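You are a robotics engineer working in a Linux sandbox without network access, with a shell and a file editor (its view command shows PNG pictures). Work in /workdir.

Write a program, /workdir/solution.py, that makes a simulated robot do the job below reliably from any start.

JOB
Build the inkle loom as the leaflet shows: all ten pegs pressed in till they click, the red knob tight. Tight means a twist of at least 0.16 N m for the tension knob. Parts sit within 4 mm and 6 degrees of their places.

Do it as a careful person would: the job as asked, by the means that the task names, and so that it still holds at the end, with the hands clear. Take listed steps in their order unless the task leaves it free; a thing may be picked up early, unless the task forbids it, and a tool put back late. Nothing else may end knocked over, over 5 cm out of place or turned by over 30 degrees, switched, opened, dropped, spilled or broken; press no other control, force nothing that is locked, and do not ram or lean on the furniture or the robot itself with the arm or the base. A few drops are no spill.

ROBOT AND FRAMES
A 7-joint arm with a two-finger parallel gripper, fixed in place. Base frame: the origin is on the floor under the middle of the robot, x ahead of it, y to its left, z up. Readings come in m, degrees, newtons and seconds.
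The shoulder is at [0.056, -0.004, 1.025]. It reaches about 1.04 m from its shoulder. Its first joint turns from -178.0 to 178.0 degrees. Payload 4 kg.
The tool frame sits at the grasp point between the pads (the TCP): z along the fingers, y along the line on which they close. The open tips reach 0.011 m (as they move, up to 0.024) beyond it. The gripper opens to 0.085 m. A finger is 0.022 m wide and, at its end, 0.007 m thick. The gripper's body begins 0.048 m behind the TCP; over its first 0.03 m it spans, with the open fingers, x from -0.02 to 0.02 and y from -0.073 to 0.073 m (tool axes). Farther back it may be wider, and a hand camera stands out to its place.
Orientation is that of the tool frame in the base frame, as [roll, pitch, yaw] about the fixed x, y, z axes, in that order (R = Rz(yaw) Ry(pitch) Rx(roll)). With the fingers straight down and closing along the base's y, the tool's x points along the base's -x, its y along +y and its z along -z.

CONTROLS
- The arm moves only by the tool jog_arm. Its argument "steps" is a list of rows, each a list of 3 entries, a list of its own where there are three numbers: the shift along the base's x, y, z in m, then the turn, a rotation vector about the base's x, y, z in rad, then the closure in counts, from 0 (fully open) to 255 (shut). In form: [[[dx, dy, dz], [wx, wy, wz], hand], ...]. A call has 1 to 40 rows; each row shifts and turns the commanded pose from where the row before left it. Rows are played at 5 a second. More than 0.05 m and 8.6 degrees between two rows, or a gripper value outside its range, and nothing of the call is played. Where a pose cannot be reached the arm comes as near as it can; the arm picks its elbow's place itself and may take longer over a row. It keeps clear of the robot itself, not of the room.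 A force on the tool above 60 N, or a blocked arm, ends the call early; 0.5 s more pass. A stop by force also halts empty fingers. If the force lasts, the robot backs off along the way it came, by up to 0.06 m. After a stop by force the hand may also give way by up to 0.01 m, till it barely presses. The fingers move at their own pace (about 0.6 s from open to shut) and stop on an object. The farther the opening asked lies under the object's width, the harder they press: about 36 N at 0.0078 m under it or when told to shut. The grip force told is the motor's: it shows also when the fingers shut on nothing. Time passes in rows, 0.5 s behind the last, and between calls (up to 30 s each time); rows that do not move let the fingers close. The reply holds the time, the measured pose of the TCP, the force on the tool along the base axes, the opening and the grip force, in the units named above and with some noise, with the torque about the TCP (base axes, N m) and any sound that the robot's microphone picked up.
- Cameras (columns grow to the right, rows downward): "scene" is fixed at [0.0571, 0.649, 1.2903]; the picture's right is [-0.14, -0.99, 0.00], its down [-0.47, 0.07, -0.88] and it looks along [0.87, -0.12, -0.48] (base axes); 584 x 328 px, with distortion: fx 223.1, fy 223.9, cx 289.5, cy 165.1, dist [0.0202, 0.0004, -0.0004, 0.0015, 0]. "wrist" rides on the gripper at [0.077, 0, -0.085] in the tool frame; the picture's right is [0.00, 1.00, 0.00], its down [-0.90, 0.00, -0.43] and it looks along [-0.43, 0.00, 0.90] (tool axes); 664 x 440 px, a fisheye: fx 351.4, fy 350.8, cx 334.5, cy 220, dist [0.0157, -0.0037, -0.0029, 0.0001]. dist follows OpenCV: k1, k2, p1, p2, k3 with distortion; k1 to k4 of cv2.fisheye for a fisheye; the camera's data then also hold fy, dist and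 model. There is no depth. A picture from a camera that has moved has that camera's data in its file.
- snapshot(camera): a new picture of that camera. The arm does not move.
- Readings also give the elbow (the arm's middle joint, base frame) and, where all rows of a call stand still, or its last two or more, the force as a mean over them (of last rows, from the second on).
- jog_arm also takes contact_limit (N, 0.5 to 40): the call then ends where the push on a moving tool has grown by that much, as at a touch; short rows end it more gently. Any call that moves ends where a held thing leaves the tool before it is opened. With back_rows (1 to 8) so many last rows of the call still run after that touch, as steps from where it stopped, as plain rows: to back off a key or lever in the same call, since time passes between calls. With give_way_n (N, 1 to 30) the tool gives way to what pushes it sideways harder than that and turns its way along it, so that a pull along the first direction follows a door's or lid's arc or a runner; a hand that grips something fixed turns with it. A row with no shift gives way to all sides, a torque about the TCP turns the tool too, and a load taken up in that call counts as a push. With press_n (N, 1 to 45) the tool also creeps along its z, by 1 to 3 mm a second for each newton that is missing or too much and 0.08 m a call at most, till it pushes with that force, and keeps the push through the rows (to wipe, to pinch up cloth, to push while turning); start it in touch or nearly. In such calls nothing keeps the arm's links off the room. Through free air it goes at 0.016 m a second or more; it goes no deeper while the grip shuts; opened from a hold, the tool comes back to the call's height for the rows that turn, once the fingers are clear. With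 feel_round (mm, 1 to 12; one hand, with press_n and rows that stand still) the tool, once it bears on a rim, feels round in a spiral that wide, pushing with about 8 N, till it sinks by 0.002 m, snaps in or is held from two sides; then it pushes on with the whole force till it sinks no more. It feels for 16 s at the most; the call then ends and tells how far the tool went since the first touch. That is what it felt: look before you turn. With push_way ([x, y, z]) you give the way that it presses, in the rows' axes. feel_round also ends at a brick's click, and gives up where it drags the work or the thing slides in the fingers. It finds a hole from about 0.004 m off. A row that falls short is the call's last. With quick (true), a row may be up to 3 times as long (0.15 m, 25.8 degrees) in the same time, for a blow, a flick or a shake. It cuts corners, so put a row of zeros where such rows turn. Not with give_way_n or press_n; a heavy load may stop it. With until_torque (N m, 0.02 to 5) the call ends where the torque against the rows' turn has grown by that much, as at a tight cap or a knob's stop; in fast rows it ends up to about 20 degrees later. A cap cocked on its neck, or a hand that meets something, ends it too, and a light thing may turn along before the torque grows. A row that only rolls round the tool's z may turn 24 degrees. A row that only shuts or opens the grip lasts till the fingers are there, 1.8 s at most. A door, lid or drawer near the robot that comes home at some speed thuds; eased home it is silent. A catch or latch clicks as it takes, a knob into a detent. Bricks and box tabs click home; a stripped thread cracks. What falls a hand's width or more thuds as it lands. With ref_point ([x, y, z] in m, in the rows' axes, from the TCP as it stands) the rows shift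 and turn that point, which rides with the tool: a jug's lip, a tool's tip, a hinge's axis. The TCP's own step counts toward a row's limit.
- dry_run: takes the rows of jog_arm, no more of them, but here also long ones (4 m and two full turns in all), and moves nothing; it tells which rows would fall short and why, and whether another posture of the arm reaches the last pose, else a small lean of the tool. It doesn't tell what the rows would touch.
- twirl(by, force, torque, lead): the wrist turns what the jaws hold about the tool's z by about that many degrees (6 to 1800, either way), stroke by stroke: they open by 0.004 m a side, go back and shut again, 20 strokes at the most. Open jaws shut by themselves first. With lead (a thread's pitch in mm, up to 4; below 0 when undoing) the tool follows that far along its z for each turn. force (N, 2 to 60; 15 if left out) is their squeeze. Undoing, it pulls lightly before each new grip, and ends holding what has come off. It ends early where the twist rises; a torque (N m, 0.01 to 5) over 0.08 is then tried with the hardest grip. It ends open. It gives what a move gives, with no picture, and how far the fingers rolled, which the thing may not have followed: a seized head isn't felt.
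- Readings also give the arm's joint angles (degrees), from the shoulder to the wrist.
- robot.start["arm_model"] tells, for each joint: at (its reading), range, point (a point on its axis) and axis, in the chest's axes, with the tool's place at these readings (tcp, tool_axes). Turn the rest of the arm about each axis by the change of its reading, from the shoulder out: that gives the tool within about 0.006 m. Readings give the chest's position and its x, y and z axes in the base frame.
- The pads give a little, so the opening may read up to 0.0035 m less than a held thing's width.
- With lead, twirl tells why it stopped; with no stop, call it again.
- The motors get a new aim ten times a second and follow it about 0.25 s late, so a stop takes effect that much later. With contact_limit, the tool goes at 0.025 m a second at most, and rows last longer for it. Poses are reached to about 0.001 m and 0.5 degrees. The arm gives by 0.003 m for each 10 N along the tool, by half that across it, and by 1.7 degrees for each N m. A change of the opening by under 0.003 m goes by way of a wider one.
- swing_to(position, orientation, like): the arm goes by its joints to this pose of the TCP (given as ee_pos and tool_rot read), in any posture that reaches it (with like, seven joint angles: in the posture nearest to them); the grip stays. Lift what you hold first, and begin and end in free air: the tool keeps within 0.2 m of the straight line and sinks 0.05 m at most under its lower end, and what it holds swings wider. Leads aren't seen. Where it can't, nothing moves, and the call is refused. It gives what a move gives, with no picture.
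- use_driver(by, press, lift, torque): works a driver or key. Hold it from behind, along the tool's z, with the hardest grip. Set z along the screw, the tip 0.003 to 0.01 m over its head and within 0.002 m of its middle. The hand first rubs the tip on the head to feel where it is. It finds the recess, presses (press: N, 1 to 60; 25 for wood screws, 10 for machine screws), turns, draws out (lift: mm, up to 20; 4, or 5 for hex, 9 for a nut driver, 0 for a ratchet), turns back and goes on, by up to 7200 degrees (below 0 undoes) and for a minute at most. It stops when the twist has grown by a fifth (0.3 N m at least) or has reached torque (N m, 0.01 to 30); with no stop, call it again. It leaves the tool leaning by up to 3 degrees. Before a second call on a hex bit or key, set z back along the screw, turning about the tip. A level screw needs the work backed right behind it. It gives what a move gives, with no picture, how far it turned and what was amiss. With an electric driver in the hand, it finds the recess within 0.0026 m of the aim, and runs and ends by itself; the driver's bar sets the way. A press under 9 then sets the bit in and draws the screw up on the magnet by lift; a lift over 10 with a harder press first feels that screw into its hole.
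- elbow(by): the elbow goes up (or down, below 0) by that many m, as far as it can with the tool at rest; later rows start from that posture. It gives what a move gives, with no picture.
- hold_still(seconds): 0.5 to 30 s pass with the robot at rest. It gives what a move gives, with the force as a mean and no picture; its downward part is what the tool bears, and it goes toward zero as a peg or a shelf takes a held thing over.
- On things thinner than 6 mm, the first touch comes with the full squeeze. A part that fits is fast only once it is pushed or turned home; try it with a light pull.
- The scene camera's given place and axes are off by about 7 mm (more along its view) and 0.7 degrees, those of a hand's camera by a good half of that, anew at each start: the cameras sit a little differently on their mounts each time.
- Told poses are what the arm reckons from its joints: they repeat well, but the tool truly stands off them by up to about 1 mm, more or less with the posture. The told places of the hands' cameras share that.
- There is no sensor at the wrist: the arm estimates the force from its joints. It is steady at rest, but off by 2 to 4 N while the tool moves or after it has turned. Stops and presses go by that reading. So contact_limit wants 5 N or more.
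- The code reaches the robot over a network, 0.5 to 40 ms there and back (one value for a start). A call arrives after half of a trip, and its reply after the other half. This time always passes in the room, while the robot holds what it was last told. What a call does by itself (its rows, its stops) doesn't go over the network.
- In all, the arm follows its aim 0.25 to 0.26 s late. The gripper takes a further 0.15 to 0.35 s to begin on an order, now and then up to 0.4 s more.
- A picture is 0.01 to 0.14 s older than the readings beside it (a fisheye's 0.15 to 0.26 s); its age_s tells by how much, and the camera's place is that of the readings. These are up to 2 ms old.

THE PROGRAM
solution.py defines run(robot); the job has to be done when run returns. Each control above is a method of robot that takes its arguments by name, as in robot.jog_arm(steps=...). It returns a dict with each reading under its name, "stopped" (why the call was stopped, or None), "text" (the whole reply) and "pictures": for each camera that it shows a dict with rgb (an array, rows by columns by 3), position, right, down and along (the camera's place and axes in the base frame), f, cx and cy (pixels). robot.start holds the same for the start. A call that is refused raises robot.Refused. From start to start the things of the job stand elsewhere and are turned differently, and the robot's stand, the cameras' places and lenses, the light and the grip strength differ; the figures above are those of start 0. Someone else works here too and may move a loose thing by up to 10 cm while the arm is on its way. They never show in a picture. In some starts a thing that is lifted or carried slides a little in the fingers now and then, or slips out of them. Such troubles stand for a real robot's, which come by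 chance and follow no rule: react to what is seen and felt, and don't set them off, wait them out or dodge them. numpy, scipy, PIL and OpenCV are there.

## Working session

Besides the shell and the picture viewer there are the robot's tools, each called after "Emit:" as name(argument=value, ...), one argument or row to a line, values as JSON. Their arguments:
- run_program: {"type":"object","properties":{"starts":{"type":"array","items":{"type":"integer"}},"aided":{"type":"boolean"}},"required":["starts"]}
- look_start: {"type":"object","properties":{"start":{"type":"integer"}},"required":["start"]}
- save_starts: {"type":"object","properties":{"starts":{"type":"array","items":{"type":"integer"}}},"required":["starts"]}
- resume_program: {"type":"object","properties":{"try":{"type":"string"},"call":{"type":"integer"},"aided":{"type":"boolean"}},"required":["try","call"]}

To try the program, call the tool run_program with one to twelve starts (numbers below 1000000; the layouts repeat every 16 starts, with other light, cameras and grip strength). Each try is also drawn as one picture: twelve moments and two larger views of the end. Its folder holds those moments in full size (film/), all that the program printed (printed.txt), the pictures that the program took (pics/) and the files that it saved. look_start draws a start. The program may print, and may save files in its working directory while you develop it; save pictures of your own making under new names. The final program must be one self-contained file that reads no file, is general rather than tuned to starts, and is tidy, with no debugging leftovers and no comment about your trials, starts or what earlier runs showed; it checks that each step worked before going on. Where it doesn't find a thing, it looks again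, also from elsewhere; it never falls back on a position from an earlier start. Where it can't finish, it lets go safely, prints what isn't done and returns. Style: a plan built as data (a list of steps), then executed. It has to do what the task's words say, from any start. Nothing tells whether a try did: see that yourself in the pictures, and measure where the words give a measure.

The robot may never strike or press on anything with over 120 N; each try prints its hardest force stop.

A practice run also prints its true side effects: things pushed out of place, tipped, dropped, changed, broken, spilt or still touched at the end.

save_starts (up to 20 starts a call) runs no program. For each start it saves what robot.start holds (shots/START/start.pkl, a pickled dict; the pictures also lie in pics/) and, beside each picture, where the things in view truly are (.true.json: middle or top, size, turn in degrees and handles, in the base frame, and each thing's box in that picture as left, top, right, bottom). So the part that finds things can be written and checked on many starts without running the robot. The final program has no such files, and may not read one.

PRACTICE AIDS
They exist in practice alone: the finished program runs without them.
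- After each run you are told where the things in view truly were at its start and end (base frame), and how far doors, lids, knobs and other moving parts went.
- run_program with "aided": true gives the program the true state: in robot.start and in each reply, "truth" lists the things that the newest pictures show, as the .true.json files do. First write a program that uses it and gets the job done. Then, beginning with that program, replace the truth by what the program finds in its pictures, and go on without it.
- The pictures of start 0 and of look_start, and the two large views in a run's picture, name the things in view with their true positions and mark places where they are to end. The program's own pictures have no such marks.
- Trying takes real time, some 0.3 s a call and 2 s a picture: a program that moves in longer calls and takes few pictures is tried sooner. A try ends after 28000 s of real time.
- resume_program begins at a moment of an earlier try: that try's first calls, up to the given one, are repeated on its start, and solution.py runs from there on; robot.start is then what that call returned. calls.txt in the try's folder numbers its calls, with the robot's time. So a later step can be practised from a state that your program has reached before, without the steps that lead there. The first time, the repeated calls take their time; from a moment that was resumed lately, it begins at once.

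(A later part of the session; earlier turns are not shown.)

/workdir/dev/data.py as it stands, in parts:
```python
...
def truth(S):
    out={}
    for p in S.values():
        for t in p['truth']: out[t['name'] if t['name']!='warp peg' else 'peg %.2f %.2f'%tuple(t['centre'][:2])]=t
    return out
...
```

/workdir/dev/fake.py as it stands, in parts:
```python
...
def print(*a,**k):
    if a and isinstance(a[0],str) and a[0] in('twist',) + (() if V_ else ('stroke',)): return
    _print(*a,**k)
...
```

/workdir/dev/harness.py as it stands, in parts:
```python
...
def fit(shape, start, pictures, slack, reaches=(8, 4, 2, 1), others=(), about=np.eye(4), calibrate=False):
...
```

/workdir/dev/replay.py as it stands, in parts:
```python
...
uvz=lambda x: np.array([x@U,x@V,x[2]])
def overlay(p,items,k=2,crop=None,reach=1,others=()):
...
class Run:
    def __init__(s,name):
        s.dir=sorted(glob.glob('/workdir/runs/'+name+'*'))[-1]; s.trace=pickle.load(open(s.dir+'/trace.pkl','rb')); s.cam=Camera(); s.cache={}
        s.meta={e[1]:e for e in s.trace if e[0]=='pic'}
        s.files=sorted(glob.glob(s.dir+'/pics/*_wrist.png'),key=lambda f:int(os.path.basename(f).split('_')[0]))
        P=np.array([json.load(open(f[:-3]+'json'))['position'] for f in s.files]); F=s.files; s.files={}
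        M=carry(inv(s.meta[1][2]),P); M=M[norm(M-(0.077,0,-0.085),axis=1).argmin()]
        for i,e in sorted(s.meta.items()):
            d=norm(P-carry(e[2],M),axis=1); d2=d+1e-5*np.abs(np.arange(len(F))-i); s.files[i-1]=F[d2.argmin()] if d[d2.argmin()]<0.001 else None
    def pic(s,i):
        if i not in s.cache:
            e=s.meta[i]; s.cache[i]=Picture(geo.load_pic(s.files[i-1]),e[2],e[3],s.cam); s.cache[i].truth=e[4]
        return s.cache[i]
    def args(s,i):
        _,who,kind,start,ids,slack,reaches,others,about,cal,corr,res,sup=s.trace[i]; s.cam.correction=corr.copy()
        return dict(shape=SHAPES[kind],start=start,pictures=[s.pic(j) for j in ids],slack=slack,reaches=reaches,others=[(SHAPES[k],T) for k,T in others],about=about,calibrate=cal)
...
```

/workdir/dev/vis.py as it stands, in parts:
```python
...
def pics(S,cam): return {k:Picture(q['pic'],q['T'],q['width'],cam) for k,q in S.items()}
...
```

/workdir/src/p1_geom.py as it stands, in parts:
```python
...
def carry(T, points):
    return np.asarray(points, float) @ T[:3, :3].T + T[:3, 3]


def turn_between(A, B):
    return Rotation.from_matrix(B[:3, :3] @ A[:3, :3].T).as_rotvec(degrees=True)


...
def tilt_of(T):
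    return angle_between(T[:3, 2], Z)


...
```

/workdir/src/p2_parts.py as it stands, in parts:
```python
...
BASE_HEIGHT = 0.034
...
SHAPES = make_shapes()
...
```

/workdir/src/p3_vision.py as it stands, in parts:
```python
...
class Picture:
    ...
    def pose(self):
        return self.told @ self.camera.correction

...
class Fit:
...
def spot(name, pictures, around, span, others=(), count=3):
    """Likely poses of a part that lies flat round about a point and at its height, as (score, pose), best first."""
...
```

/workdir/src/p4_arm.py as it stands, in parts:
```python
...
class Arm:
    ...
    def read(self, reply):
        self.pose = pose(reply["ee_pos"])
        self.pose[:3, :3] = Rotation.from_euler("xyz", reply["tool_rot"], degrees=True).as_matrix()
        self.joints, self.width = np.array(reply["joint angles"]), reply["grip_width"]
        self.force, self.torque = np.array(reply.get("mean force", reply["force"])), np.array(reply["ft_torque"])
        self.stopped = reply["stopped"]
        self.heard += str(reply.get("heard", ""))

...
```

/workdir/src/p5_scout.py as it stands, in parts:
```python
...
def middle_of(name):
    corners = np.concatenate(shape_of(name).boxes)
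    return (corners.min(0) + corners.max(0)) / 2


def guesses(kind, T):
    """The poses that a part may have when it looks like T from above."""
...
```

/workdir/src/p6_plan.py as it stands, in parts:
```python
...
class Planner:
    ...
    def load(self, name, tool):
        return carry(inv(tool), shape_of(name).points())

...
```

```bash
cd /workdir; cat dev/harness.py; time python3 tmp/b.py 033_start61 033_start66 033_start69 033_start71 034_start61 034_start66 034_start69 034_start71 2>&1 | sed 's/  */ /g'
```

```text
# ======================= development harness (not part of the final program)
import sys, pickle, time, traceback, inspect
sys.stdout = open('log.txt', 'w', buffering=1)
np.set_printoptions(precision=1, suppress=True, linewidth=220)
_U = np.array([1, -1, 0]) / 2 ** .5; _V = np.array([1, 1, 0]) / 2 ** .5
uvz = lambda x: np.array([x @ _U, x @ _V, x[2]])
D = dict(calls=0, pics=0, truth=[], trace=[], t=0, seen={})
_TN = {'block': 'tension block', 'washer': 'brass washer', 'knob': 'tension knob', 'peg': 'warp peg', 'base': 'loom base'}
_MID = {'block': (0, -0.030, 0), 'peg': (0, -0.0295, 0), 'base': (0, 0, 0), 'mat': (0, 0, 0), 'hole': (0, 0, 0)}
class Logged:
    def __init__(s, robot): s.r = robot; s.start = robot.start; s.Refused = robot.Refused
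    def __getattr__(s, name):
        def call(**kw):
            t0 = D['t']
            try: r = getattr(s.r, name)(**kw)
            except s.Refused as e:
                D['calls'] += 1; print('    REFUSED', name, e); raise
            D['calls'] += 1; D['t'] = r.get('time', t0); D['now'] = r.get('truth', [])
            if name == 'snapshot':
                D['pics'] += 1; D['truth'] = r.get('truth', [])
            else:
                opts = {k: v for k, v in kw.items() if k not in ('steps', 'position', 'orientation')}
                who = [f.function for f in inspect.stack(0)[1:7] if f.function not in ('play', 'run', 'go', 'call', '<lambda>')][:2]
                if who[0] != 'picture' or r['stopped']:
                    print('    c%d t%.1f %s %s n%d' % (D['calls'], D['t'], name if name != 'jog_arm' else '', '<'.join(who), len(kw.get('steps', []))), opts or '', uvz(np.array(r['ee_pos'])) * 1000, 'F', uvz(np.array(r.get('mean force', r['force']))), 'w%.1f' % (r['grip_width'] * 1000), 'q', np.round(r['joint angles']).astype(int), r.get('heard', ''), (r['stopped'] or '')[:90], 'SHORT ' + r['text'].split('out of reach')[1][:200] if 'out of reach' in r['text'] else '')
            return r
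        return call
_picture = Arm.picture
def picture(self):
    before = self.aim; p = _picture(self); print('    pic', D['pics'], 'off', uvz(self.pose[:3, 3] - before[:3, 3]) * 1000, '%.2f' % norm(turn_between(before, self.pose))); p.id = D['pics']; p.truth = D['truth']
    D['trace'].append(('pic', p.id, p.tool, p.width, p.truth)); return p
Arm.picture = picture
def _err(kind, T, truth):
    c = carry(T, _MID[kind] if kind in _MID else middle_of(kind))
    ts = [t for t in truth if t['name'] == _TN.get(kind, kind)]
    if not ts: return ''
    t = min(ts, key=lambda t: norm(c - t['centre']))
    return 'err %s yaw %.1f/%.0f tilt %.1f/%.0f' % (uvz(c - t['centre']) * 1000, np.degrees(np.arctan2(T[1, 0], T[0, 0])), t['yaw'], tilt_of(T), t['tilt'])
_KIND = {id(v): k for k, v in SHAPES.items()}
_fit = fit
def fit(shape, start, pictures, slack, reaches=(8, 4, 2, 1), others=(), about=np.eye(4), calibrate=False):
    before = pictures[0].camera.correction.copy()
    f = _fit(shape, start, pictures, slack, reaches, others, about, calibrate)
    who = sys._getframe(1).f_code.co_name; kind = _KIND[id(shape)]
    D['trace'].append(('fit', who, kind, start, [p.id for p in pictures], slack, reaches, [(_KIND[id(s)], T) for s, T in others], about, calibrate, before, f.pose, f.support))
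    if who != '<genexpr>':
        m = inv(start) @ f.pose
        print('  fit#%d' % (len(D['trace']) - 1), who, kind, [p.id for p in pictures], 'sup %.2f n%d' % (f.support, f.count), 'moved', uvz(carry(f.pose, about[:3, 3]) - carry(start, about[:3, 3])) * 1000, turn_between(np.eye(4), m), _err(kind, f.pose, pictures[-1].truth) if kind != 'base' else 'at %s yaw %.2f' % (uvz(f.pose[:3, 3]) * 1000, np.degrees(np.arctan2(f.pose[1, 0], f.pose[0, 0]))))
    if calibrate: print('  correction', pictures[0].camera.correction[:3, 3] * 1000, turn_between(np.eye(4), pictures[0].camera.correction) * 10)
    return f
_recognise = Scout.recognise
def recognise(self, kind, pictures, around, span, others, count=1):
    t0 = time.process_time(); found = _recognise(self, kind, pictures, around, span, others, count)
    D['trace'].append(('recognise', kind, [p.id for p in pictures], around, span, [(_KIND[id(s)], T) for s, T in others], count, self.room.mat, pictures[0].camera.correction, found))
    print('  recognise#%d' % (len(D['trace']) - 1), kind, [p.id for p in pictures], len(found), 'of', count, 'cpu %.1f' % (time.process_time() - t0))
    for T in found:
        sup = [e[-1] for e in D['trace'] if e[0] == 'fit' and e[-2] is T]
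        print('      ', carry(inv(self.room.base) @ T, middle_of(kind)) * 1000, 'sup %.2f' % sup[0] if sup else '', _err(kind, T, [t for p in pictures for t in p.truth]))
    return found
Scout.recognise = recognise
_pick = Builder.pick
def pick(self, name, hold, path):
    print('  pick', name, 'tilt', round(180 - tilt_of(hold.tool)), 'w', hold.width, 'cost', round(hold.cost)); _pick(self, name, hold, path)
Builder.pick = pick
_trim = Arm.trim
def trim(self):
    _trim(self)
    if sys._getframe(1).f_code.co_name != 'twist_in' or not D['now']: return
    b = D['builder']; c = carry(b.in_hand()[1], (0, -0.0295, 0)); pegs = [t for t in D['now'] if t['name'] == 'warp peg']; posts = [t for t in D['now'] if t['name'].endswith('post')]
    if not pegs or not posts: return
    me = min(pegs, key=lambda t: norm(c - t['centre'])); post = min(posts, key=lambda t: abs((c - t['centre']) @ _U))
    L = carry(inv(b.room.base), [t['centre'] for t in pegs if t is not me] + [np.zeros(3)]) * 1000; m = carry(inv(b.room.base), me['centre']) * 1000
    P = L[(np.abs(L[:, 0] - m[0]) < 20) & (L[:, 2] > 10)]; P = P[np.argsort(-P[:, 2])]; p = carry(inv(b.room.base), post['centre']) * 1000; lean = 90 - post['tilt']
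    if len(P) > 1: slope, hole = np.polyfit(np.round((m[2] - P[:, 2]) / 40), P, 1); lean = np.degrees(-slope[1] / 40)
    else: hole = p + (0, -37 + (m[2] - p[2]) * sin(lean), m[2] - p[2])
    print('    rel left', hole - m, 'lean %.1f' % lean, 'tilt', me['tilt'], 'post', p, 'bel', carry(inv(b.room.base), c) * 1000 - m)
Arm.trim = trim
def _save(b):
    for k, (s, T) in b.room.fixtures.items(): pass
    return dict(base=b.room.base, mat=b.room.mat, loose=dict(b.room.loose), fitted=dict(b.room.fitted), fixtures={k: (s.boxes, T) for k, (s, T) in b.room.fixtures.items()}, correction=b.arm.camera.correction, green=b.arm.camera.green, surveys=b.scout.surveys, opening=b.arm.opening, held=b.held, aim=b.arm.aim, wound=b.wound, hold=b.hold and vars(b.hold))
def _load(b, s):
    b.room.base, b.room.mat, b.room.loose, b.room.fitted = s['base'], s['mat'], s['loose'], s['fitted']
    for k, (boxes, T) in s['fixtures'].items():
        sh = Shape(1); sh.boxes = boxes; b.room.fixtures[k] = sh, T
    b.arm.camera.correction, b.arm.camera.green, b.scout.surveys, b.arm.opening, b.held = s['correction'], s['green'], s['surveys'], s['opening'], s['held']
    b.wound = s.get('wound', 0)
    b.hold = s['hold'] and Hold(**s['hold'])
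    if b.held: b.pilot.load = b.planner.load(b.held, b.hold.tool)
_attempt = attempt
def attempt(builder, step, refusal):
    D['builder'] = builder; D['step'] = FULL_PLAN.index(step) if step in FULL_PLAN else -1
    pickle.dump(dict(_save(builder), step=FULL_PLAN.index(step) if step in FULL_PLAN else -1, start=D['start']), open('state_%d.pkl' % D['calls'], 'wb'))
    print('STEP', FULL_PLAN.index(step) if step in FULL_PLAN else -1, step.words, 'call', D['calls'], 't', D['t'], 'cpu %.0f' % time.process_time())
    return _attempt(builder, step, refusal)
_tinit = Trouble.__init__
def _trouble(self, *a):
    _tinit(self, *a); print('TROUBLE', 'c%d' % D['calls'], 'p%d' % D['pics'], *a)
Trouble.__init__ = _trouble
FULL_PLAN = list(PLAN)
def mark(b, step=-1):
    pickle.dump(dict(_save(b), step=step, start=D['start']), open('state_%d.pkl' % D['calls'], 'wb')); print('MARK call', D['calls'])
_run = run
def run(robot):
    global PLAN
    r = Logged(robot); D['start'] = robot.start
    if RESUME:
        st = pickle.load(open(RESUME, 'rb')); D['start'] = st['start']; D['calls'] = int(RESUME.split('_')[-1][:-4])
        r.start = st['start']; _init = Builder.__init__
        def init(self, rb):
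            _init(self, rb); _load(self, st); self.arm.aim = st.get('aim', self.arm.aim); self.arm.play(still=1); self.arm.aim = st.get('aim', self.arm.pose)
        Builder.__init__ = init
    PLAN = STEPS(FULL_PLAN, st['step'] if RESUME else 0)
    try: _run(r)
    except Exception: traceback.print_exc(file=sys.stdout)
    finally:
        print('END t', D['t'], 'calls', D['calls'], 'pics', D['pics'], 'cpu %.0f' % time.process_time())
        pickle.dump(D['trace'], open('trace.pkl', 'wb'))
        if 'builder' in D: mark(D['builder'], D['step'] + 1)
        L = open('log.txt').read().split('\n')
        sys.stdout = sys.__stdout__
        print('\n'.join(l[:170] for l in L if l.startswith(('TROUBLE', 'END', 'Not done', 'The loom', 'Traceback')) or 'Error' in l or 'REFUSED' in l))
033_start61 22 block true [ 28. -41. 12.] -85.0 5 | err 2 tilt 0 yaw -85 4.3s
missing [40, 41, 42, 43, 44]
033_start66 27 medium post true [ 247. -144. -29.] -139.0 0 | err 999 [] 4.9s
033_start66 27 short post true [ 157. -215. -29.] -140.0 0 | err 6 tilt 0 yaw -139 3.3s
033_start66 27 block true [-14. -48. 45.] 10.0 90 | err 999 [] 6.1s
033_start69 22 block true [39. -9. 16.] -58.0 0 | err 3 tilt 0 yaw -58 4.5s
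033_start71 36 block true [ 46. -10. 13.] 134.0 177 | err 1 tilt 178 yaw 134 4.6s
034_start61 22 short post true [-31. -26. 7.] -30.0 0 | err 2 tilt 0 yaw -30 2.9s
034_start61 37 medium post true [ 106. -143. -27.] 38.0 0 | err 2 tilt 9 yaw 38 3.9s
034_start61 37 short post true [-31. -26. 7.] -30.0 0 | err 2 tilt 0 yaw -30 3.0s
034_start61 52 tall post true [-116. 106. -5.] -16.0 16 | err 305 tilt 0 yaw 38 4.2s
034_start61 52 medium post true [ 105. -143. -27.] 38.0 0 | err 299 tilt 16 yaw -16 3.7s
034_start61 52 short post true [-31. -27. 7.] -30.0 0 | err 2 tilt 0 yaw -30 3.0s
034_start66 23 medium post true [ 245. -143. -29.] -139.0 0 | err 999 [] 4.6s
034_start66 23 short post true [-133. -5. 55.] -62.0 90 | err 999 [] 3.9s
034_start66 43 medium post true [120. -66. 1.] -38.0 158 | err 4 tilt 158 yaw -36 3.6s
034_start66 43 short post true [-132. -4. 55.] -62.0 90 | err 293 tilt 174 yaw 136 3.1s
034_start69 40 medium post true [188. 117. -14.] -68.0 18 | err 1 tilt 18 yaw -68 4.1s
034_start69 53 tall post true [10. 61. 6.] -36.0 22 | err 117 tilt 168 yaw -134 4.3s
034_start69 53 medium post true [188. 117. -13.] -68.0 18 | err 187 tilt 22 yaw 144 4.0s
034_start71 36 medium post true [182. 74. -4.] -53.0 26 | err 170 tilt 2 yaw 75 4.4s
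034_start71 36 short post true [ 197. -103. -27.] 75.0 0 | err 163 tilt 26 yaw -53 3.4s
real	3m9.045s
user	3m8.732s
sys	0m1.062s
```

```bash
cd /workdir; cat > tmp/c.py <<'E'
exec(open('/workdir/dev/replay.py').read())
np.set_printoptions(precision=0,suppress=True)
R=Run(sys.argv[1]); first=int(sys.argv[2]); kind=sys.argv[3]
e=[e for e in R.trace if e[0]=='recognise' and e[1]=='knob' and e[2][0]==first][0]
_,_,ids,around,span,others,count,mat,corr,found=e; R.cam.correction=corr.copy(); pics=[R.pic(i) for i in ids]
base=[T for k,T in others if k=='base'][0]; truth={t['name']:t for p in pics for t in p.truth}
for k,t in truth.items():
    if 'post' in k: print(k,carry(inv(base),t['centre'])*1000,t['yaw'],t['tilt'],t['centre'])
print('mat',mat[:3,3]*1000,'base',base[:3,3]*1000,tilt_of(base))
oth=[(SHAPES['base'],base)]
for rise,h in ((0,oth),(BASE_HEIGHT,[])):
    for s,T in spot(kind,pics,np.r_[around[:2],mat[2,3]+0.0075+rise],span,h,5):
        F=[fit(SHAPES[kind],G,pics,(0.01,0.01,0.01,8,8,6),(12,6,3,1),oth,pose(middle_of(kind))) for G in guesses(kind,T)]
        f=max(F,key=Fit.merit)
        print(rise,'%.2f'%s,carry(inv(base)@T,middle_of(kind))*1000,'%.0f'%np.degrees(np.arctan2(T[1,0],T[0,0])),'->',carry(inv(base)@f.pose,middle_of(kind))*1000,'tilt %.0f sup %.2f n %d'%(tilt_of(f.pose),f.support,f.count),['%.2f'%f.support for f in F])
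cv2.imwrite('tmp/a.png',np.vstack([np.hstack([p.rgb for p in pics[:2]]),np.hstack([p.rgb for p in pics[2:4]])])[...,::-1])
E
python3 tmp/c.py 034_start66 23 'medium post'; python3 tmp/c.py 034_start61 52 'tall post';  python3 tmp/c.py 034_start69 53 'tall post'; python3 tmp/c.py 034_start71 36 'medium post'
```

```text
short post [-133.   -5.   55.] -62.0 90 [0.572, 0.261, 0.842]
tall post [410. -38. -29.] -56.0 0 [0.939, -0.14, 0.758]
medium post [ 245. -143.  -29.] -139.0 0 [0.747, -0.101, 0.758]
mat [638. 134. 752.] base [671. 172. 787.] 0.029868369599011756
0 0.85 [ 245. -143.  -27.] -142 -> [ 247. -143.  -25.] tilt 1 sup 0.46 n 934 ['0.43', '0.43', '0.44', '0.46', '0.32']
0 0.83 [402. -75. -27.] -56 -> [403. -74. -26.] tilt 2 sup 0.77 n 787 ['0.77', '0.77', '0.77', '0.77', '0.49']
0 0.71 [418.   3. -27.] -56 -> [418.   3. -27.] tilt 1 sup 0.75 n 541 ['0.75', '0.74', '0.75', '0.75', '0.48']
0 0.66 [410. -36. -27.] -56 -> [410. -37. -26.] tilt 1 sup 0.73 n 684 ['0.73', '0.51', '0.73', '0.73', '0.47']
0 0.66 [425.  41. -27.] 125 -> [425.  40. -26.] tilt 1 sup 0.63 n 416 ['0.63', '0.63', '0.63', '0.50', '0.63']
0.034 0.62 [ 244. -141.    7.] -142 -> [ 249. -141.    0.] tilt 20 sup 0.36 n 843 ['0.36', '0.34', '0.35', '0.33', '0.36']
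0.034 0.61 [414. -19.   7.] -56 -> [418.   1. -26.] tilt 1 sup 0.68 n 551 ['0.68', '0.48', '0.48', '0.53', '0.35']
0.034 0.54 [402. -82.   7.] -56 -> [403. -74. -26.] tilt 1 sup 0.77 n 788 ['0.77', '0.48', '0.77', '0.37', '0.40']
0.034 0.53 [408. -45.   7.] 125 -> [410. -39. -26.] tilt 2 sup 0.71 n 710 ['0.70', '0.71', '0.48', '0.43', '0.70']
0.034 0.50 [422.  24.   7.] 125 -> [425.  39. -26.] tilt 3 sup 0.63 n 415 ['0.63', '0.63', '0.51', '0.43', '0.46']
short post [-31. -27.   7.] -30.0 0 [0.628, 0.247, 0.792]
tall post [-116.  106.   -5.] -16.0 16 [0.661, 0.402, 0.78]
medium post [ 105. -143.  -27.] 38.0 0 [0.643, 0.069, 0.758]
mat [633. 209. 751.] base [669. 244. 785.] 0.004018827095980805
0 0.60 [ 144. -150.  -27.] 36 -> [ 145. -148.  -24.] tilt 6 sup 0.55 n 1330 ['0.55', '0.55', '0.54', '0.39', '0.45']
0 0.54 [  66. -135.  -27.] 36 -> [  66. -136.  -25.] tilt 4 sup 0.57 n 1314 ['0.57', '0.57', '0.57', '0.44', '0.44']
0 0.53 [ 108. -142.  -27.] -145 -> [ 108. -143.  -26.] tilt 2 sup 0.50 n 1324 ['0.50', '0.48', '0.48', '0.41', '0.36']
0 0.46 [ 184. -155.  -27.] 36 -> [ 185. -153.  -27.] tilt 1 sup 0.41 n 1276 ['0.41', '0.39', '0.40', '0.34', '0.39']
0 0.44 [  27. -135.  -27.] -139 -> [  28. -133.  -25.] tilt 1 sup 0.42 n 1258 ['0.42', '0.39', '0.41', '0.34', '0.29']
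0.034 0.47 [ 135. -148.    7.] 36 -> [ 141. -149.   12.] tilt 20 sup 0.42 n 1236 ['0.34', '0.42', '0.32', '0.31', '0.42']
0.034 0.47 [-87.  58.   7.] 169 -> [-86.  55.  14.] tilt 19 sup 0.36 n 1940 ['0.28', '0.28', '0.28', '0.36', '0.23']
0.034 0.46 [ 100. -141.    7.] -145 -> [ 105. -144.   -1.] tilt 25 sup 0.39 n 1199 ['0.38', '0.31', '0.38', '0.39', '0.35']
0.034 0.44 [  70. -135.    7.] -145 -> [  69. -137.  -25.] tilt 6 sup 0.51 n 1656 ['0.34', '0.51', '0.29', '0.33', '0.31']
0.034 0.40 [-124.  110.    7.] 169 -> [-116.  106.   -4.] tilt 16 sup 0.82 n 1799 ['0.34', '0.33', '0.28', '0.82', '0.26']
short post [-136.   21.   31.] -45.0 90 [0.551, 0.389, 0.816]
tall post [10. 61.  6.] -36.0 22 [0.682, 0.314, 0.791]
medium post [188. 117. -13.] -68.0 18 [0.848, 0.228, 0.771]
mat [597. 244. 751.] base [632. 278. 785.] 0.04391439486704309
0 0.41 [-15. 149. -26.] -22 -> [ -4. 153. -34.] tilt 22 sup 0.31 n 1435 ['0.28', '0.30', '0.29', '0.31', '0.34']
0 0.38 [ -1. 121. -26.] -27 -> [  4. 125. -18.] tilt 20 sup 0.35 n 1247 ['0.36', '0.35', '0.34', '0.35', '0.32']
0 0.36 [-285. -157.  -27.] 46 -> [-275. -146.  -17.] tilt 37 sup 0.39 n 756 ['0.34', '0.39', '0.27', '0.24', '0.36']
0 0.36 [-322. -162.  -27.] -139 -> [-322. -148.  -47.] tilt 21 sup 0.32 n 747 ['0.25', '0.20', '0.23', '0.32', '0.23']
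0 0.36 [-322.  -35.  -27.] -139 -> [-324.  -23.  -12.] tilt 21 sup 0.33 n 1195 ['0.29', '0.23', '0.34', '0.33', '0.25']
0.034 0.39 [169.  57.   8.] 97 -> [161.  57.   5.] tilt 14 sup 0.36 n 1478 ['0.26', '0.36', '0.21', '0.23', '0.22']
0.034 0.38 [-57. -31.   8.] -134 -> [-59. -31. -16.] tilt 13 sup 0.96 n 522 ['0.40', '0.40', '0.96', '0.23', '0.36']
0.034 0.38 [190.  85.   8.] 92 -> [183.  91.  -1.] tilt 10 sup 0.32 n 1346 ['0.32', '0.22', '0.23', '0.21', '0.24']
0.034 0.36 [-160.  -28.    8.] 41 -> [-170.  -26.  -14.] tilt 18 sup 0.38 n 773 ['0.28', '0.38', '0.35', '0.28', '0.36']
0.034 0.36 [21. 11.  8.] 144 -> [21.  4. 27.] tilt 22 sup 0.58 n 1445 ['0.21', '0.31', '0.23', '0.58', '0.17']
short post [ 197. -103.  -27.] 75.0 0 [0.699, 0.068, 0.758]
tall post [386. -57. -27.] -45.0 0 [0.864, -0.034, 0.758]
medium post [182.  74.  -4.] -53.0 26 [0.813, 0.203, 0.781]
mat [597. 245. 750.] base [632. 280. 785.] 0.004654054452690925
0 0.82 [385. -95. -27.] -48 -> [386. -97. -28.] tilt 0 sup 0.86 n 1018 ['0.85', '0.51', '0.86', '0.40', '0.46']
0 0.72 [383. -16. -27.] -48 -> [386. -17. -28.] tilt 0 sup 0.85 n 976 ['0.84', '0.40', '0.85', '0.35', '0.63']
0 0.67 [ 182. -112.  -27.] -103 -> [ 180. -111.  -24.] tilt 1 sup 0.58 n 1550 ['0.57', '0.37', '0.58', '0.57', '0.33']
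0 0.67 [214. -90. -27.] 78 -> [214. -92. -24.] tilt 2 sup 0.64 n 1516 ['0.63', '0.64', '0.37', '0.40', '0.63']
0 0.66 [385.  21. -27.] 132 -> [386.  21. -28.] tilt 0 sup 0.68 n 915 ['0.68', '0.40', '0.46', '0.39', '0.45']
0.034 0.67 [373. -26.   7.] -48 -> [386. -17. -28.] tilt 0 sup 0.85 n 976 ['0.85', '0.46', '0.45', '0.35', '0.42']
0.034 0.66 [373. -93.   7.] -48 -> [386. -97. -28.] tilt 0 sup 0.86 n 1018 ['0.86', '0.45', '0.86', '0.27', '0.39']
0.034 0.60 [375. -56.   7.] 132 -> [386. -59. -28.] tilt 0 sup 0.81 n 1024 ['0.81', '0.81', '0.44', '0.43', '0.35']
0.034 0.51 [374.  11.   7.] 132 -> [386.  21. -28.] tilt 1 sup 0.69 n 914 ['0.69', '0.47', '0.40', '0.39', '0.38']
0.034 0.49 [210. -90.   7.] 70 -> [214. -92. -24.] tilt 2 sup 0.65 n 1434 ['0.63', '0.63', '0.36', '0.28', '0.65'][ WARN:0@4.919] global loadsave.cpp:1063 imwrite_ Unsupported depth image for selected encoder is fallbacked to CV_8U.
[ WARN:0@5.687] global loadsave.cpp:1063 imwrite_ Unsupported depth image for selected encoder is fallbacked to CV_8U.
[ WARN:0@5.452] global loadsave.cpp:1063 imwrite_ Unsupported depth image for selected encoder is fallbacked to CV_8U.
[ WARN:0@5.540] global loadsave.cpp:1063 imwrite_ Unsupported depth image for selected encoder is fallbacked to CV_8U.
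```

```bash
cd /workdir; grep -A2 -E 'recognise#.* (medium|tall) post' runs/034_start66/log.txt | cut -c1-150 | head -40; cat >> tmp/c.py <<'E'
s,T=spot(kind,pics,np.r_[around[:2],mat[2,3]+0.0075],span,oth,1)[0]
f=fit(SHAPES[kind],T,pics,(0.01,0.01,0.01,8,8,6),(12,6,3,1),oth,pose(middle_of(kind)))
ims=[overlay(p,[(SHAPES[kind],f.pose)],2,(500,400),1,oth) for p in pics[:3]]
cv2.imwrite('tmp/a.png',np.hstack(ims)[...,::-1])
E
python3 tmp/c.py 034_start66 23 'medium post' >/dev/null 2>&1
```

```text
  recognise#22 tall post [8, 9, 10, 11, 12] 1 of 1 cpu 2.9
       [411.3 -36.2 -24.5]  err [-0.6  2.1  3.8] yaw -55.1/-56 tilt 0.0/0
  recognise#47 medium post [8, 9, 10, 11, 12] 0 of 1 cpu 3.8
  recognise#60 short post [8, 9, 10, 11, 12] 1 of 1 cpu 2.5
       [ 159.2 -212.9  -23.8] sup 0.55 err [2.3 1.9 4.5] yaw -141.5/-140 tilt 8.3/0
--
  recognise#155 tall post [23, 24, 25, 26, 27] 1 of 1 cpu 2.7
       [410.5 -35.3 -26.6]  err [0.6 2.7 2.4] yaw -55.0/-56 tilt 0.0/0
  recognise#180 medium post [23, 24, 25, 26, 27] 0 of 1 cpu 3.5
  recognise#187 block [23, 24, 25, 26, 27] 1 of 1 cpu 3.4
       [ -87.2 -154.9  -23. ]  err [2.6 1.3 1.8] yaw 46.1/45 tilt 0.0/0
--
  recognise#240 tall post [28, 29, 30, 31, 32] 1 of 1 cpu 2.8
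       [408.4 -37.  -24.6] sup 0.91 err [-1.4  0.9  4.4] yaw -54.5/-56 tilt 178.9/0
  recognise#265 medium post [28, 29, 30, 31, 32] 1 of 1 cpu 3.8
       [ 222.7 -131.1    3.4] sup 0.58 err [-22.2  11.9  32.3] yaw 43.4/-139 tilt 167.4/0
  recognise#272 block [28, 29, 30, 31, 32] 1 of 1 cpu 3.6
--
  recognise#322 medium post [33, 34] 1 of 1 cpu 0.7
       [ 245.7 -142.4  -29.2]  err [ 1.   1.  -0.3] yaw -138.2/-139 tilt 0.0/0
  pick medium post tilt 0 w 0.04 cost 20
--
  recognise#338 medium post [37, 38] 1 of 1 cpu 0.7
       [  83.1 -138.6  -29.7]  err [ 0.3  1.4 -0.8] yaw 136.2/135 tilt 0.0/0
  pick medium post tilt 45 w 0.04 cost 20
--
  recognise#360 tall post [43, 44, 45, 46, 47] 1 of 1 cpu 2.6
       [411.4 -36.  -26.2]  err [0.9 2.5 2.8] yaw -55.0/-56 tilt 0.0/0
  recognise#367 block [43, 44, 45, 46, 47] 1 of 1 cpu 3.3
--
  recognise#434 tall post [48, 49] 1 of 1 cpu 1.0
       [411.3 -36.9 -28.8]  err [0.9 1.6 0.2] yaw -55.0/-56 tilt 0.0/0
  pick tall post tilt 45 w 0.04 cost 56
--
  recognise#450 tall post [52, 53] 1 of 1 cpu 1.0
       [ 168.7 -141.8  -29.1]  err [-0.1  1.7 -0.3] yaw -75.1/-76 tilt 0.0/0
  pick tall post tilt 0 w 0.04 cost 20
--
  recognise#466 tall post [56, 57] 1 of 1 cpu 1.0
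       [ 170.8 -141.9  -29. ]  err [ 0.3  1.3 -0.3] yaw -75.2/-76 tilt 0.0/0
```

View /workdir/tmp/a.png

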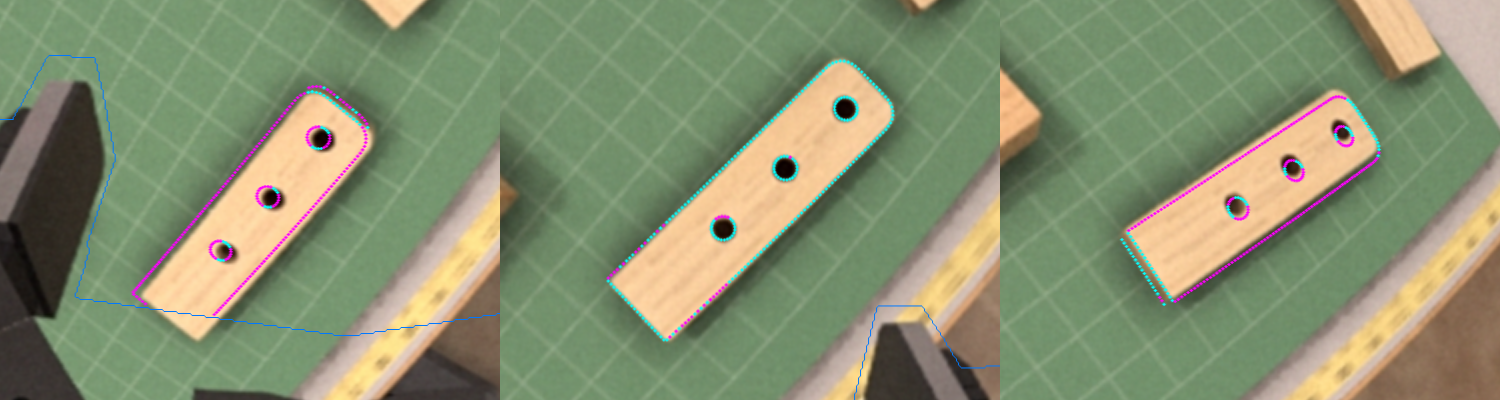

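```bash
cd /workdir; grep -E 'glimpse_base|find_base|correction' runs/034_start66/log.txt | cut -c1-200; echo; for d in runs/03[1-4]_* runs/02[0-9]_*; do echo $d $(grep -E 'find_base base|correction' $d/log.txt | cut -c1-200 | sed 's/moved.*at/at/; s/  */ /g'); done | grep correction
```

```text
  fit#1 glimpse_base base [1] sup 0.51 n465 moved [-0.8 -7.9 13.4] [ 0.  -0.   0.3] at [363.2 605.5 743.4] yaw -40.87
  fit#3 glimpse_base base [2] sup 0.99 n448 moved [ 2.1 -8.3 19.8] [0.  0.  0.1] at [352.8 594.6 779.8] yaw -44.46
  fit#9 find_base base [3, 4, 5, 6, 7] sup 0.95 n2580 moved [-2.3  1.2  6.5] [-0.  -0.   0.5] at [350.5 595.8 786.3] yaw -43.96
  correction [-3.8  0.3 -5.4] [ 0.9  3.1 -6.6]
  fit#10 find_base mat [3, 4, 5, 6, 7] sup 0.75 n390 moved [ 5.  -0.2 -0. ] [-0.  -0.   0.1] 

runs/031_start48 fit#7 find_base base [2, 3, 4, 5, 6] sup 0.98 n2645 at [349.6 645.1 784.9] yaw -44.88 correction [1.1 1. 2.4] [-2.8 4.8 0.1]
runs/031_start51 fit#7 find_base base [2, 3, 4, 5, 6] sup 0.99 n2583 at [349.4 545.9 784. ] yaw -45.21 correction [ 2.9 2.6 -2.7] [-2.3 -1.4 -2.8]
runs/031_start56 fit#7 find_base base [2, 3, 4, 5, 6] sup 1.00 n2548 at [299.6 544.9 784.6] yaw -44.75 correction [-1.2 1.5 -2.1] [ 0.8 3. -2.3]
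runs/031_start58 fit#7 find_base base [2, 3, 4, 5, 6] sup 0.99 n2619 at [249.9 745.8 784.6] yaw -45.31 correction [ 2.2 1. -3. ] [-6.4 -2.7 3.8]
runs/033_start61 fit#7 find_base base [2, 3, 4, 5, 6] sup 0.99 n2713 at [300. 645.9 785.2] yaw -45.06 correction [ 0.5 -0.9 -5.3] [ 7.2 -0.6 -0.6]
runs/033_start66 fit#9 find_base base [3, 4, 5, 6, 7] sup 0.96 n2571 at [350.7 595.9 786.1] yaw -43.88 correction [-3.4 0.4 -4.9] [ 1.2 2.2 -7.4]
runs/033_start69 fit#7 find_base base [2, 3, 4, 5, 6] sup 0.99 n2666 at [250.5 645.1 784.5] yaw -45.48 correction [ 1.5 0.4 -10. ] [-1.5 -0.6 4.2]
runs/033_start71 fit#7 find_base base [2, 3, 4, 5, 6] sup 1.00 n2686 at [249. 645.5 784.5] yaw -45.12 correction [ 2.5 -1.2 -1.4] [-1. 3.8 0.7]
runs/034_start61 fit#7 find_base base [2, 3, 4, 5, 6] sup 0.96 n2725 at [300. 646.1 785.1] yaw -44.70 correction [ 0.1 -2.9 -5.1] [ 2.5 0.7 -4.1]
runs/034_start66 fit#9 find_base base [3, 4, 5, 6, 7] sup 0.95 n2580 at [350.5 595.8 786.3] yaw -43.96 correction [-3.8 0.3 -5.4] [ 0.9 3.1 -6.6]
runs/034_start69 fit#7 find_base base [2, 3, 4, 5, 6] sup 0.99 n2662 at [250.6 645. 784.7] yaw -45.17 correction [ 1.3 0.4 -10.1] [-1.7 -0.4 1.1]
runs/034_start71 fit#7 find_base base [2, 3, 4, 5, 6] sup 1.00 n2611 at [249.2 645.4 784.5] yaw -45.18 correction [ 2.5 -1. -1.2] [-1.1 4. 1.3]
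runs/020_start13 fit#7 find_base base [2, 3, 4, 5, 6] sup 0.97 n2679 at [299. 644.3 783.3] yaw -45.15 correction [-1.3 1.9 -5.9] [-1.4 2.9 2.5]
runs/020_start16 fit#7 find_base base [2, 3, 4, 5, 6] sup 0.97 n2677 at [350.2 645.9 783.8] yaw -45.05 correction [ 0.8 -2.2 -1.1] [2.5 3.2 4.3]
runs/020_start26 fit#7 find_base base [2, 3, 4, 5, 6] sup 0.97 n2724 at [250. 745.2 783.9] yaw -45.02 correction [ 1.1 1.1 -5.7] [ 1.2 0.1 -1.9]
runs/022_start13 fit#7 find_base base [2, 3, 4, 5, 6] sup 0.94 n2675 at [298.8 644.1 783.9] yaw -44.95 correction [-2.2 0.4 -6.3] [-5.8 5.1 0.1]
runs/022_start16 fit#7 find_base base [2, 3, 4, 5, 6] sup 0.98 n2679 at [350.3 645.8 783.5] yaw -44.79 correction [ 1.2 -1.8 -0.6] [3.4 2.1 1.6]
runs/022_start26 fit#7 find_base base [2, 3, 4, 5, 6] sup 0.97 n2726 at [250. 745.2 783.8] yaw -44.92 correction [ 1. 0.9 -5.6] [ 0.8 0.2 -2.9]
runs/023_start10 fit#7 find_base base [2, 3, 4, 5, 6] sup 0.99 n2604 at [250. 745. 785.2] yaw -45.01 correction [-0.3 3.1 -4.3] [ 1.2 0.4 -2.1]
runs/023_start13 fit#7 find_base base [2, 3, 4, 5, 6] sup 0.99 n2659 at [299.1 644.3 784.2] yaw -45.02 correction [-2. 1.6 -5.7] [-2.4 4.3 1.2]
runs/023_start26 fit#7 find_base base [2, 3, 4, 5, 6] sup 1.00 n2608 at [249.9 745.3 785. ] yaw -45.20 correction [ 1.3 0.7 -6.1] [ 0.9 -0.6 -0.3]
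runs/027_start29 fit#7 find_base base [2, 3, 4, 5, 6] sup 0.99 n2675 at [298.3 645.2 784.7] yaw -45.09 correction [ 4. 3. -8.8] [-2.3 -3.9 3.1]
runs/027_start32 fit#7 find_base base [2, 3, 4, 5, 6] sup 0.96 n2646 at [350.1 644.7 785.1] yaw -45.00 correction [-0.2 0.2 -2.8] [0.9 0.9 3. ]
runs/027_start42 fit#7 find_base base [2, 3, 4, 5, 6] sup 0.98 n2490 at [249.8 745.1 785. ] yaw -44.73 correction [-1.6 -0.8 4.7] [ 0.8 -3.2 -5.1]
```

```bash
cd /workdir; cat > tmp/cal.py <<'E'
exec(open('/workdir/dev/replay.py').read())
np.set_printoptions(precision=1,suppress=True)
def rep(tag,f,cam): print('   ',tag,'sup %.2f n%d'%(f.support,f.count),uvz(f.pose[:3,3])*1000,'yaw %.2f'%np.degrees(np.arctan2(f.pose[1,0],f.pose[0,0])),cam.correction[:3,3]*1000,turn_between(np.eye(4),cam.correction)*10)
for name in sys.argv[1:]:
    R=Run(name); i=[k for k,e in enumerate(R.trace) if e[0]=='fit' and e[1]=='find_base'][0]
    a=R.args(i); ids=R.trace[i][4]; t=[t for t in a['pictures'][0].truth if t['name']=='loom base'][0]
    print(name,'true',uvz(np.array(t['centre']))*1000,t['yaw'])
    f=fit(**a); rep('as is',f,R.cam); c=R.cam.correction.copy()
    g=fit(SHAPES['base'],f.pose,a['pictures'],a['slack'],(4,2,1,1,1,1),calibrate=True); rep('again',g,R.cam)
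    R.cam.correction=c.copy(); more=[R.pic(j) for j in range(ids[-1]+1,ids[-1]+6)]
    g=fit(SHAPES['base'],f.pose,a['pictures']+more,a['slack'],(8,4,2,1,1),calibrate=True); rep('+survey',g,R.cam)
    print('      per picture',np.array([fit(SHAPES['base'],g.pose,[p],(1e-6,)*6,(1,)).support for p in a['pictures']+more])*100)
E
python3 tmp/cal.py 034_start66 033_start66 034_start69 034_start61 031_start58 031_start48 027_start42 2>&1 | sed 's/  */ /g'
```

```text
Traceback (most recent call last):
 File "/workdir/tmp/cal.py", line 6, in <module>
 a=R.args(i); ids=R.trace[i][4]; t=[t for t in a['pictures'][0].truth if t['name']=='loom base'][0]
 File "<string>", line 36, in args
 File "<string>", line 32, in pic
 File "/workdir/dev/geo.py", line 5, in load_pic
 d=json.load(open(path.replace('.png','.json')))
 ^^^^^^^^^^^^
AttributeError: 'NoneType' object has no attribute 'replace'
```

```bash
cd /workdir; ls runs/034_start66/pics | grep png | tr '\n' ' '; python3 - <<'E'
exec(open('/workdir/dev/replay.py').read())
for n in ('034_start66','033_start66','034_start69','034_start61','031_start58','031_start48','027_start42','034_start71','033_start69'):
    R=Run(n); print(n,len(R.files),[i+1 for i in R.files if R.files[i] is None][:30])
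E
```

```text
000_scene.png 000_wrist.png 004_wrist.png 008_wrist.png 012_wrist.png 015_wrist.png 019_wrist.png 022_wrist.png 026_wrist.png 029_wrist.png 033_wrist.png 036_wrist.png 040_wrist.png 043_wrist.png 047_wrist.png 050_wrist.png 054_wrist.png 062_wrist.png 071_wrist.png 074_wrist.png 078_wrist.png 088_scene.png 094_wrist.png 096_wrist.png 099_wrist.png 103_wrist.png 106_wrist.png 109_wrist.png 113_wrist.png 117_wrist.png 120_wrist.png 123_wrist.png 126_wrist.png 130_wrist.png 134_wrist.png 137_wrist.png 141_wrist.png 148_wrist.png 156_wrist.png 160_wrist.png 163_wrist.png 172_scene.png 177_wrist.png 179_wrist.png 182_wrist.png 186_wrist.png 189_wrist.png 192_wrist.png 195_wrist.png 199_wrist.png 202_wrist.png 205_wrist.png 213_wrist.png 220_wrist.png 223_wrist.png 227_wrist.png 234_wrist.png 237_wrist.png 240_wrist.png 244_wrist.png 251_wrist.png 254_wrist.png 257_wrist.png 261_wrist.png 268_wrist.png 271_wrist.png 274_wrist.png 278_wrist.png 285_wrist.png 288_wrist.png 291_wrist.png 295_wrist.png 302_wrist.png 310_wrist.png 313_wrist.png 316_wrist.png 319_wrist.png 034_start66 73 [6]
033_start66 57 []
034_start69 102 [28, 29, 46]
034_start61 53 []
031_start58 140 [3, 28, 40, 64, 65, 69, 73, 74, 84, 88, 89, 90, 91, 92, 93, 94, 95, 96, 97, 98, 99, 100, 101, 102, 103, 104, 105, 106, 107, 108]
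031_start48 144 [63, 71, 84, 100, 113, 115, 120, 135]
027_start42 138 [29, 30, 43, 64, 65, 69, 73, 74, 84, 88, 89, 91, 92, 93, 94, 95, 96, 97, 98, 99, 100, 101, 102, 103, 104, 105, 106, 107, 108, 109]
034_start71 57 [58]
033_start69 70 []
```

```bash
cd /workdir; head -34 runs/034_start66/log.txt | cut -c1-210; sed -i 's/d\[d2.argmin()\]<0.001/d[d2.argmin()]<0.003/' dev/replay.py; python3 tmp/cal.py 034_start66 033_start66 034_start69 034_start61 031_start48 027_start42 2>&1 | sed 's/  */ /g'
```

```text
STEP 0 find the base and the parts call 0 t 0 cpu 0
    c1 t4.6  armrun<try_route n20  [ 366.9  402.7 1102.6] F [ 1.8 -2.9  1. ] w85.3 q [ 19   2   3 107  32  42 -64]   
    pic 1 off [-0.2  1.4  0.8] 0.42
  fit#1 glimpse_base base [1] sup 0.51 n465 moved [-0.8 -7.9 13.4] [ 0.  -0.   0.3] at [363.2 605.5 743.4] yaw -40.87
    c4 t12.4  armrun<try_route n4  [ 425.6  439.5 1101.9] F [ 0.7 -1.  -0.8] w85.3 q [-11   8 -14 102   5  30  -5]   
    pic 2 off [0.1 0.3 1.1] 0.22
  fit#3 glimpse_base base [2] sup 0.99 n448 moved [ 2.1 -8.3 19.8] [0.  0.  0.1] at [352.8 594.6 779.8] yaw -44.46
    c7 t20.2  armrun<try_route n5  [ 337.4  566.2 1012.3] F [ 1.  -2.1  0.5] w85.3 q [  4  26 -17  86  12  44  -9]   
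    pic 3 off [0.3 0.5 0.5] 0.34
    c10 t23.9  armrun<try_route n12  [346.4 598.8 897.4] F [ 0.2 -0.6  0.1] w85.3 q [  1  56 -36  52  24  78  78]   
    pic 4 off [-0.3  0.4  0.6] 0.33
    c13 t28.0  armrun<try_route n13  [315.4 527.4 868.5] F [-0.1 -2.1  0.6] w85.3 q [ 17  35   3 131   3 -37  -3]   
    pic 5 off [-0.2  0.2  1.1] 0.26
    c16 t32.0  armrun<try_route n13  [358.6 591.1 897.2] F [1.4 0.4 0.5] w85.3 q [ 31  54  35  54 -23  78 -78]   
    pic 6 off [-0.4  0.4  1.1] 0.08
    c19 t35.8  armrun<try_route n12  [344.4 579.9 895.7] F [ 1.2 -2.2  0.3] w85.3 q [21 38  9 85 -9 41  7]   
    pic 7 off [-0.4  0.4  0.9] 0.08
  fit#9 find_base base [3, 4, 5, 6, 7] sup 0.95 n2580 moved [-2.3  1.2  6.5] [-0.  -0.   0.5] at [350.5 595.8 786.3] yaw -43.96
  correction [-3.8  0.3 -5.4] [ 0.9  3.1 -6.6]
  fit#10 find_base mat [3, 4, 5, 6, 7] sup 0.75 n390 moved [ 5.  -0.2 -0. ] [-0.  -0.   0.1] 
    c22 t39.2  armrun<try_route n9  [670.7 483.3 984.2] F [ 0.5 -2.2  0.8] w85.3 q [ -5  50  14  46 -14  59   6]   
    pic 8 off [-0.3 -0.   0.5] 0.24
    c25 t42.3  armrun<try_route n5  [503.2 476.2 983.9] F [-0.1 -2.3  0.9] w85.3 q [  5  30  12  84 -10  41   8]   
    pic 9 off [-0.3 -0.4  1.5] 0.33
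    c28 t45.4  armrun<try_route n5  [338.3 468.2 984.4] F [ 1.1 -2.1  0.1] w85.3 q [ 18  16  10 106  -6  33   6]   
    pic 10 off [-0.4  0.3  0.7] 0.27
    c31 t47.8  armrun<try_route n5  [167.2 460.3 984.3] F [-0.1 -1.2 -0.6] w85.3 q [ 31   6   3 119   0  29   0]   
    pic 11 off [-0.7 -0.   0.6] 0.38
    c34 t50.3  armrun<try_route n5  [  0.2 455.2 984. ] F [ 0.5 -1.6 -1.1] w85.3 q [ 43   4  -9 122   2  30  -2]   
    pic 12 off [-0.4 -0.2  0.2] 0.27
  recognise#22 tall post [8, 9, 10, 11, 12] 1 of 1 cpu 2.9
       [411.3 -36.2 -24.5]  err [-0.6  2.1  3.8] yaw -55.1/-56 tilt 0.0/0
  recognise#47 medium post [8, 9, 10, 11, 12] 0 of 1 cpu 3.8
  recognise#60 short post [8, 9, 10, 11, 12] 1 of 1 cpu 2.5
Traceback (most recent call last):
 File "/workdir/tmp/cal.py", line 6, in <module>
 a=R.args(i); ids=R.trace[i][4]; t=[t for t in a['pictures'][0].truth if t['name']=='loom base'][0]
 ~~~~~~~~~~~~~~~~~~~~~~~~~~~~~~~~~~~~~~~~~~~~~~~~~~~~~~~~~~~~~^^^
IndexError: list index out of range
```

```bash
cd /workdir; python3 - <<'E'
exec(open('/workdir/dev/replay.py').read())
R=Run('034_start66'); print({t['name'] for t in R.pic(3).truth})
for i in range(1,20):
    p=R.pic(i); M=inv(p.tool)@p.told; M0=inv(R.pic(2).tool)@R.pic(2).told; print(i,M[:3,3]*1000,turn_between(M0,M), json.load(open(R.files[i-1][:-3]+'json')).get('age_s'))
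print([t for t in R.pic(3).truth if 'base' in t['name'] or 'mat' in t['name']])
E
sed -i "s/; t=\[t for t in a\['pictures'\].*//; s/print(name,'true'.*/print(name)/" tmp/cal.py;  python3 tmp/cal.py 034_start66 033_start66 034_start69 034_start61 031_start48 027_start42 2>&1 | sed 's/  */ /g'
```

```text
{'warp peg', 'brass washer', 'tension block', 'medium post', 'tension knob', 'short post', 'tall post'}
1 [ 76.71   0.52 -83.74] [ 0.14  0.02 -0.03] 0.183
2 [ 76.82   0.47 -83.64] [-0.  0.  0.] 0.185
3 [ 76.61   0.27 -83.73] [ 0.06  0.03 -0.02] 0.178
4 [ 76.44   0.32 -83.76] [ 0.   -0.05  0.  ] 0.166
5 [ 76.27   0.27 -83.8 ] [ 0.07 -0.03 -0.04] 0.178
6 [ 77.03  -0.61 -83.78] [ 0.05 -0.04 -0.05] 0.189
7 [ 76.94   0.26 -83.63] [ 0.04  0.   -0.07] 0.187
8 [ 76.9   -0.32 -83.69] [ 0.12  0.   -0.07] 0.189
9 [ 76.87   0.34 -83.48] [ 0.08  0.02 -0.09] 0.187
10 [ 76.93   0.15 -83.68] [ 0.01  0.01 -0.02] 0.167
11 [ 76.82   0.72 -83.72] [0.04 0.03 0.  ] 0.191
12 [ 76.47   0.62 -83.8 ] [ 0.04 -0.06 -0.05] 0.177
13 [ 76.97  -0.14 -83.59] [ 0.07  0.05 -0.05] 0.164
14 [ 76.87   0.48 -83.91] [ 0.05  0.   -0.01] 0.177
15 [ 77.48  -0.05 -83.97] [ 0.09 -0.04 -0.06] 0.19
16 [ 76.89  -0.46 -83.73] [ 0.07 -0.06 -0.03] 0.171
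17 [ 76.6   -0.19 -84.04] [ 0.07 -0.01 -0.02] 0.183
18 [ 76.87   0.85 -83.65] [ 0.1  -0.03 -0.04] 0.19
19 [ 76.31   0.56 -83.9 ] [ 0.11  0.02 -0.03] 0.182
[]
034_start66
 as is sup 0.95 n2580 [350.5 595.8 786.3] yaw -43.96 [-3.8 0.3 -5.4] [ 0.9 3.1 -6.6]
 again sup 0.95 n2580 [350.5 595.8 786.3] yaw -43.95 [-3.8 0.3 -5.3] [ 0.9 3.1 -6.7]
 +survey sup 0.95 n4923 [350.1 595.9 786.3] yaw -45.02 [-2.6 -0.5 -5.3] [-0.9 -0. 4. ]
 per picture [ 98.4 83.9 80.5 99. 98. 82.9 100. 99.9 100. 96.3]
033_start66
 as is sup 0.96 n2571 [350.7 595.9 786.1] yaw -43.88 [-3.4 0.4 -4.9] [ 1.2 2.2 -7.4]
 again sup 0.95 n2571 [350.7 595.9 786.1] yaw -43.87 [-3.4 0.4 -4.9] [ 1.2 2.2 -7.4]
 +survey sup 0.95 n4913 [350.2 595.9 785.8] yaw -44.99 [-2.2 -0.3 -4.6] [-0.5 -0.7 3.6]
 per picture [ 98.8 78.9 80.5 100. 99.8 97.2 99.5 100. 99.9 98.5]
034_start69
 as is sup 0.99 n2662 [250.6 645. 784.7] yaw -45.17 [ 1.3 0.4 -10.1] [-1.7 -0.4 1.1]
 again sup 0.99 n2663 [250.6 645. 784.7] yaw -45.16 [ 1.3 0.4 -10.1] [-1.8 -0.4 1. ]
 +survey sup 0.99 n5343 [250.6 645. 784.7] yaw -45.01 [ 1.3 0.3 -10.1] [-2.1 -0.5 -0.4]
 per picture [ 96.2 100. 99.8 99.1 100. 89.1 99.7 99.9 99.9 98.3]
034_start61
 as is sup 0.96 n2725 [300. 646.1 785.1] yaw -44.70 [ 0.1 -2.9 -5.1] [ 2.5 0.7 -4.1]
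 again sup 0.96 n2725 [300. 646.1 785.1] yaw -44.71 [ 0.1 -2.9 -5.1] [ 2.5 0.7 -4. ]
 +survey sup 0.97 n5339 [300.1 646.1 785.1] yaw -45.02 [-0.1 -2.9 -5.1] [ 2.7 1.2 -1.2]
 per picture [100. 69.5 99.9 99.8 100. 92.1 100. 100. 100. 96.2]
031_start48
 as is sup 0.98 n2645 [349.6 645.1 784.9] yaw -44.88 [1.1 1. 2.4] [-2.8 4.8 0.1]
 again sup 0.98 n2646 [349.6 645.1 784.9] yaw -44.89 [1.1 1. 2.4] [-2.7 4.8 0.1]
 +survey sup 0.99 n5077 [349.4 645.1 784.9] yaw -44.93 [1.3 0.7 2.4] [-3.5 4.3 0.6]
 per picture [ 99.8 99.8 100. 94.2 97.6 98.3 98.6 100. 99.9 96.1]
027_start42
 as is sup 0.98 n2490 [249.8 745.1 785. ] yaw -44.73 [-1.6 -0.8 4.7] [ 0.8 -3.2 -5.1]
 again sup 0.98 n2490 [249.8 745.1 785. ] yaw -44.72 [-1.6 -0.8 4.7] [ 0.8 -3.2 -5.1]
 +survey sup 0.95 n5095 [249.7 745.2 785. ] yaw -44.95 [-1.6 -1.2 4.9] [ 0. -3.3 -2.8]
 per picture [ 93.1 88. 99.6 100. 100. 93.6 99.9 100. 97.1 54. ]
```

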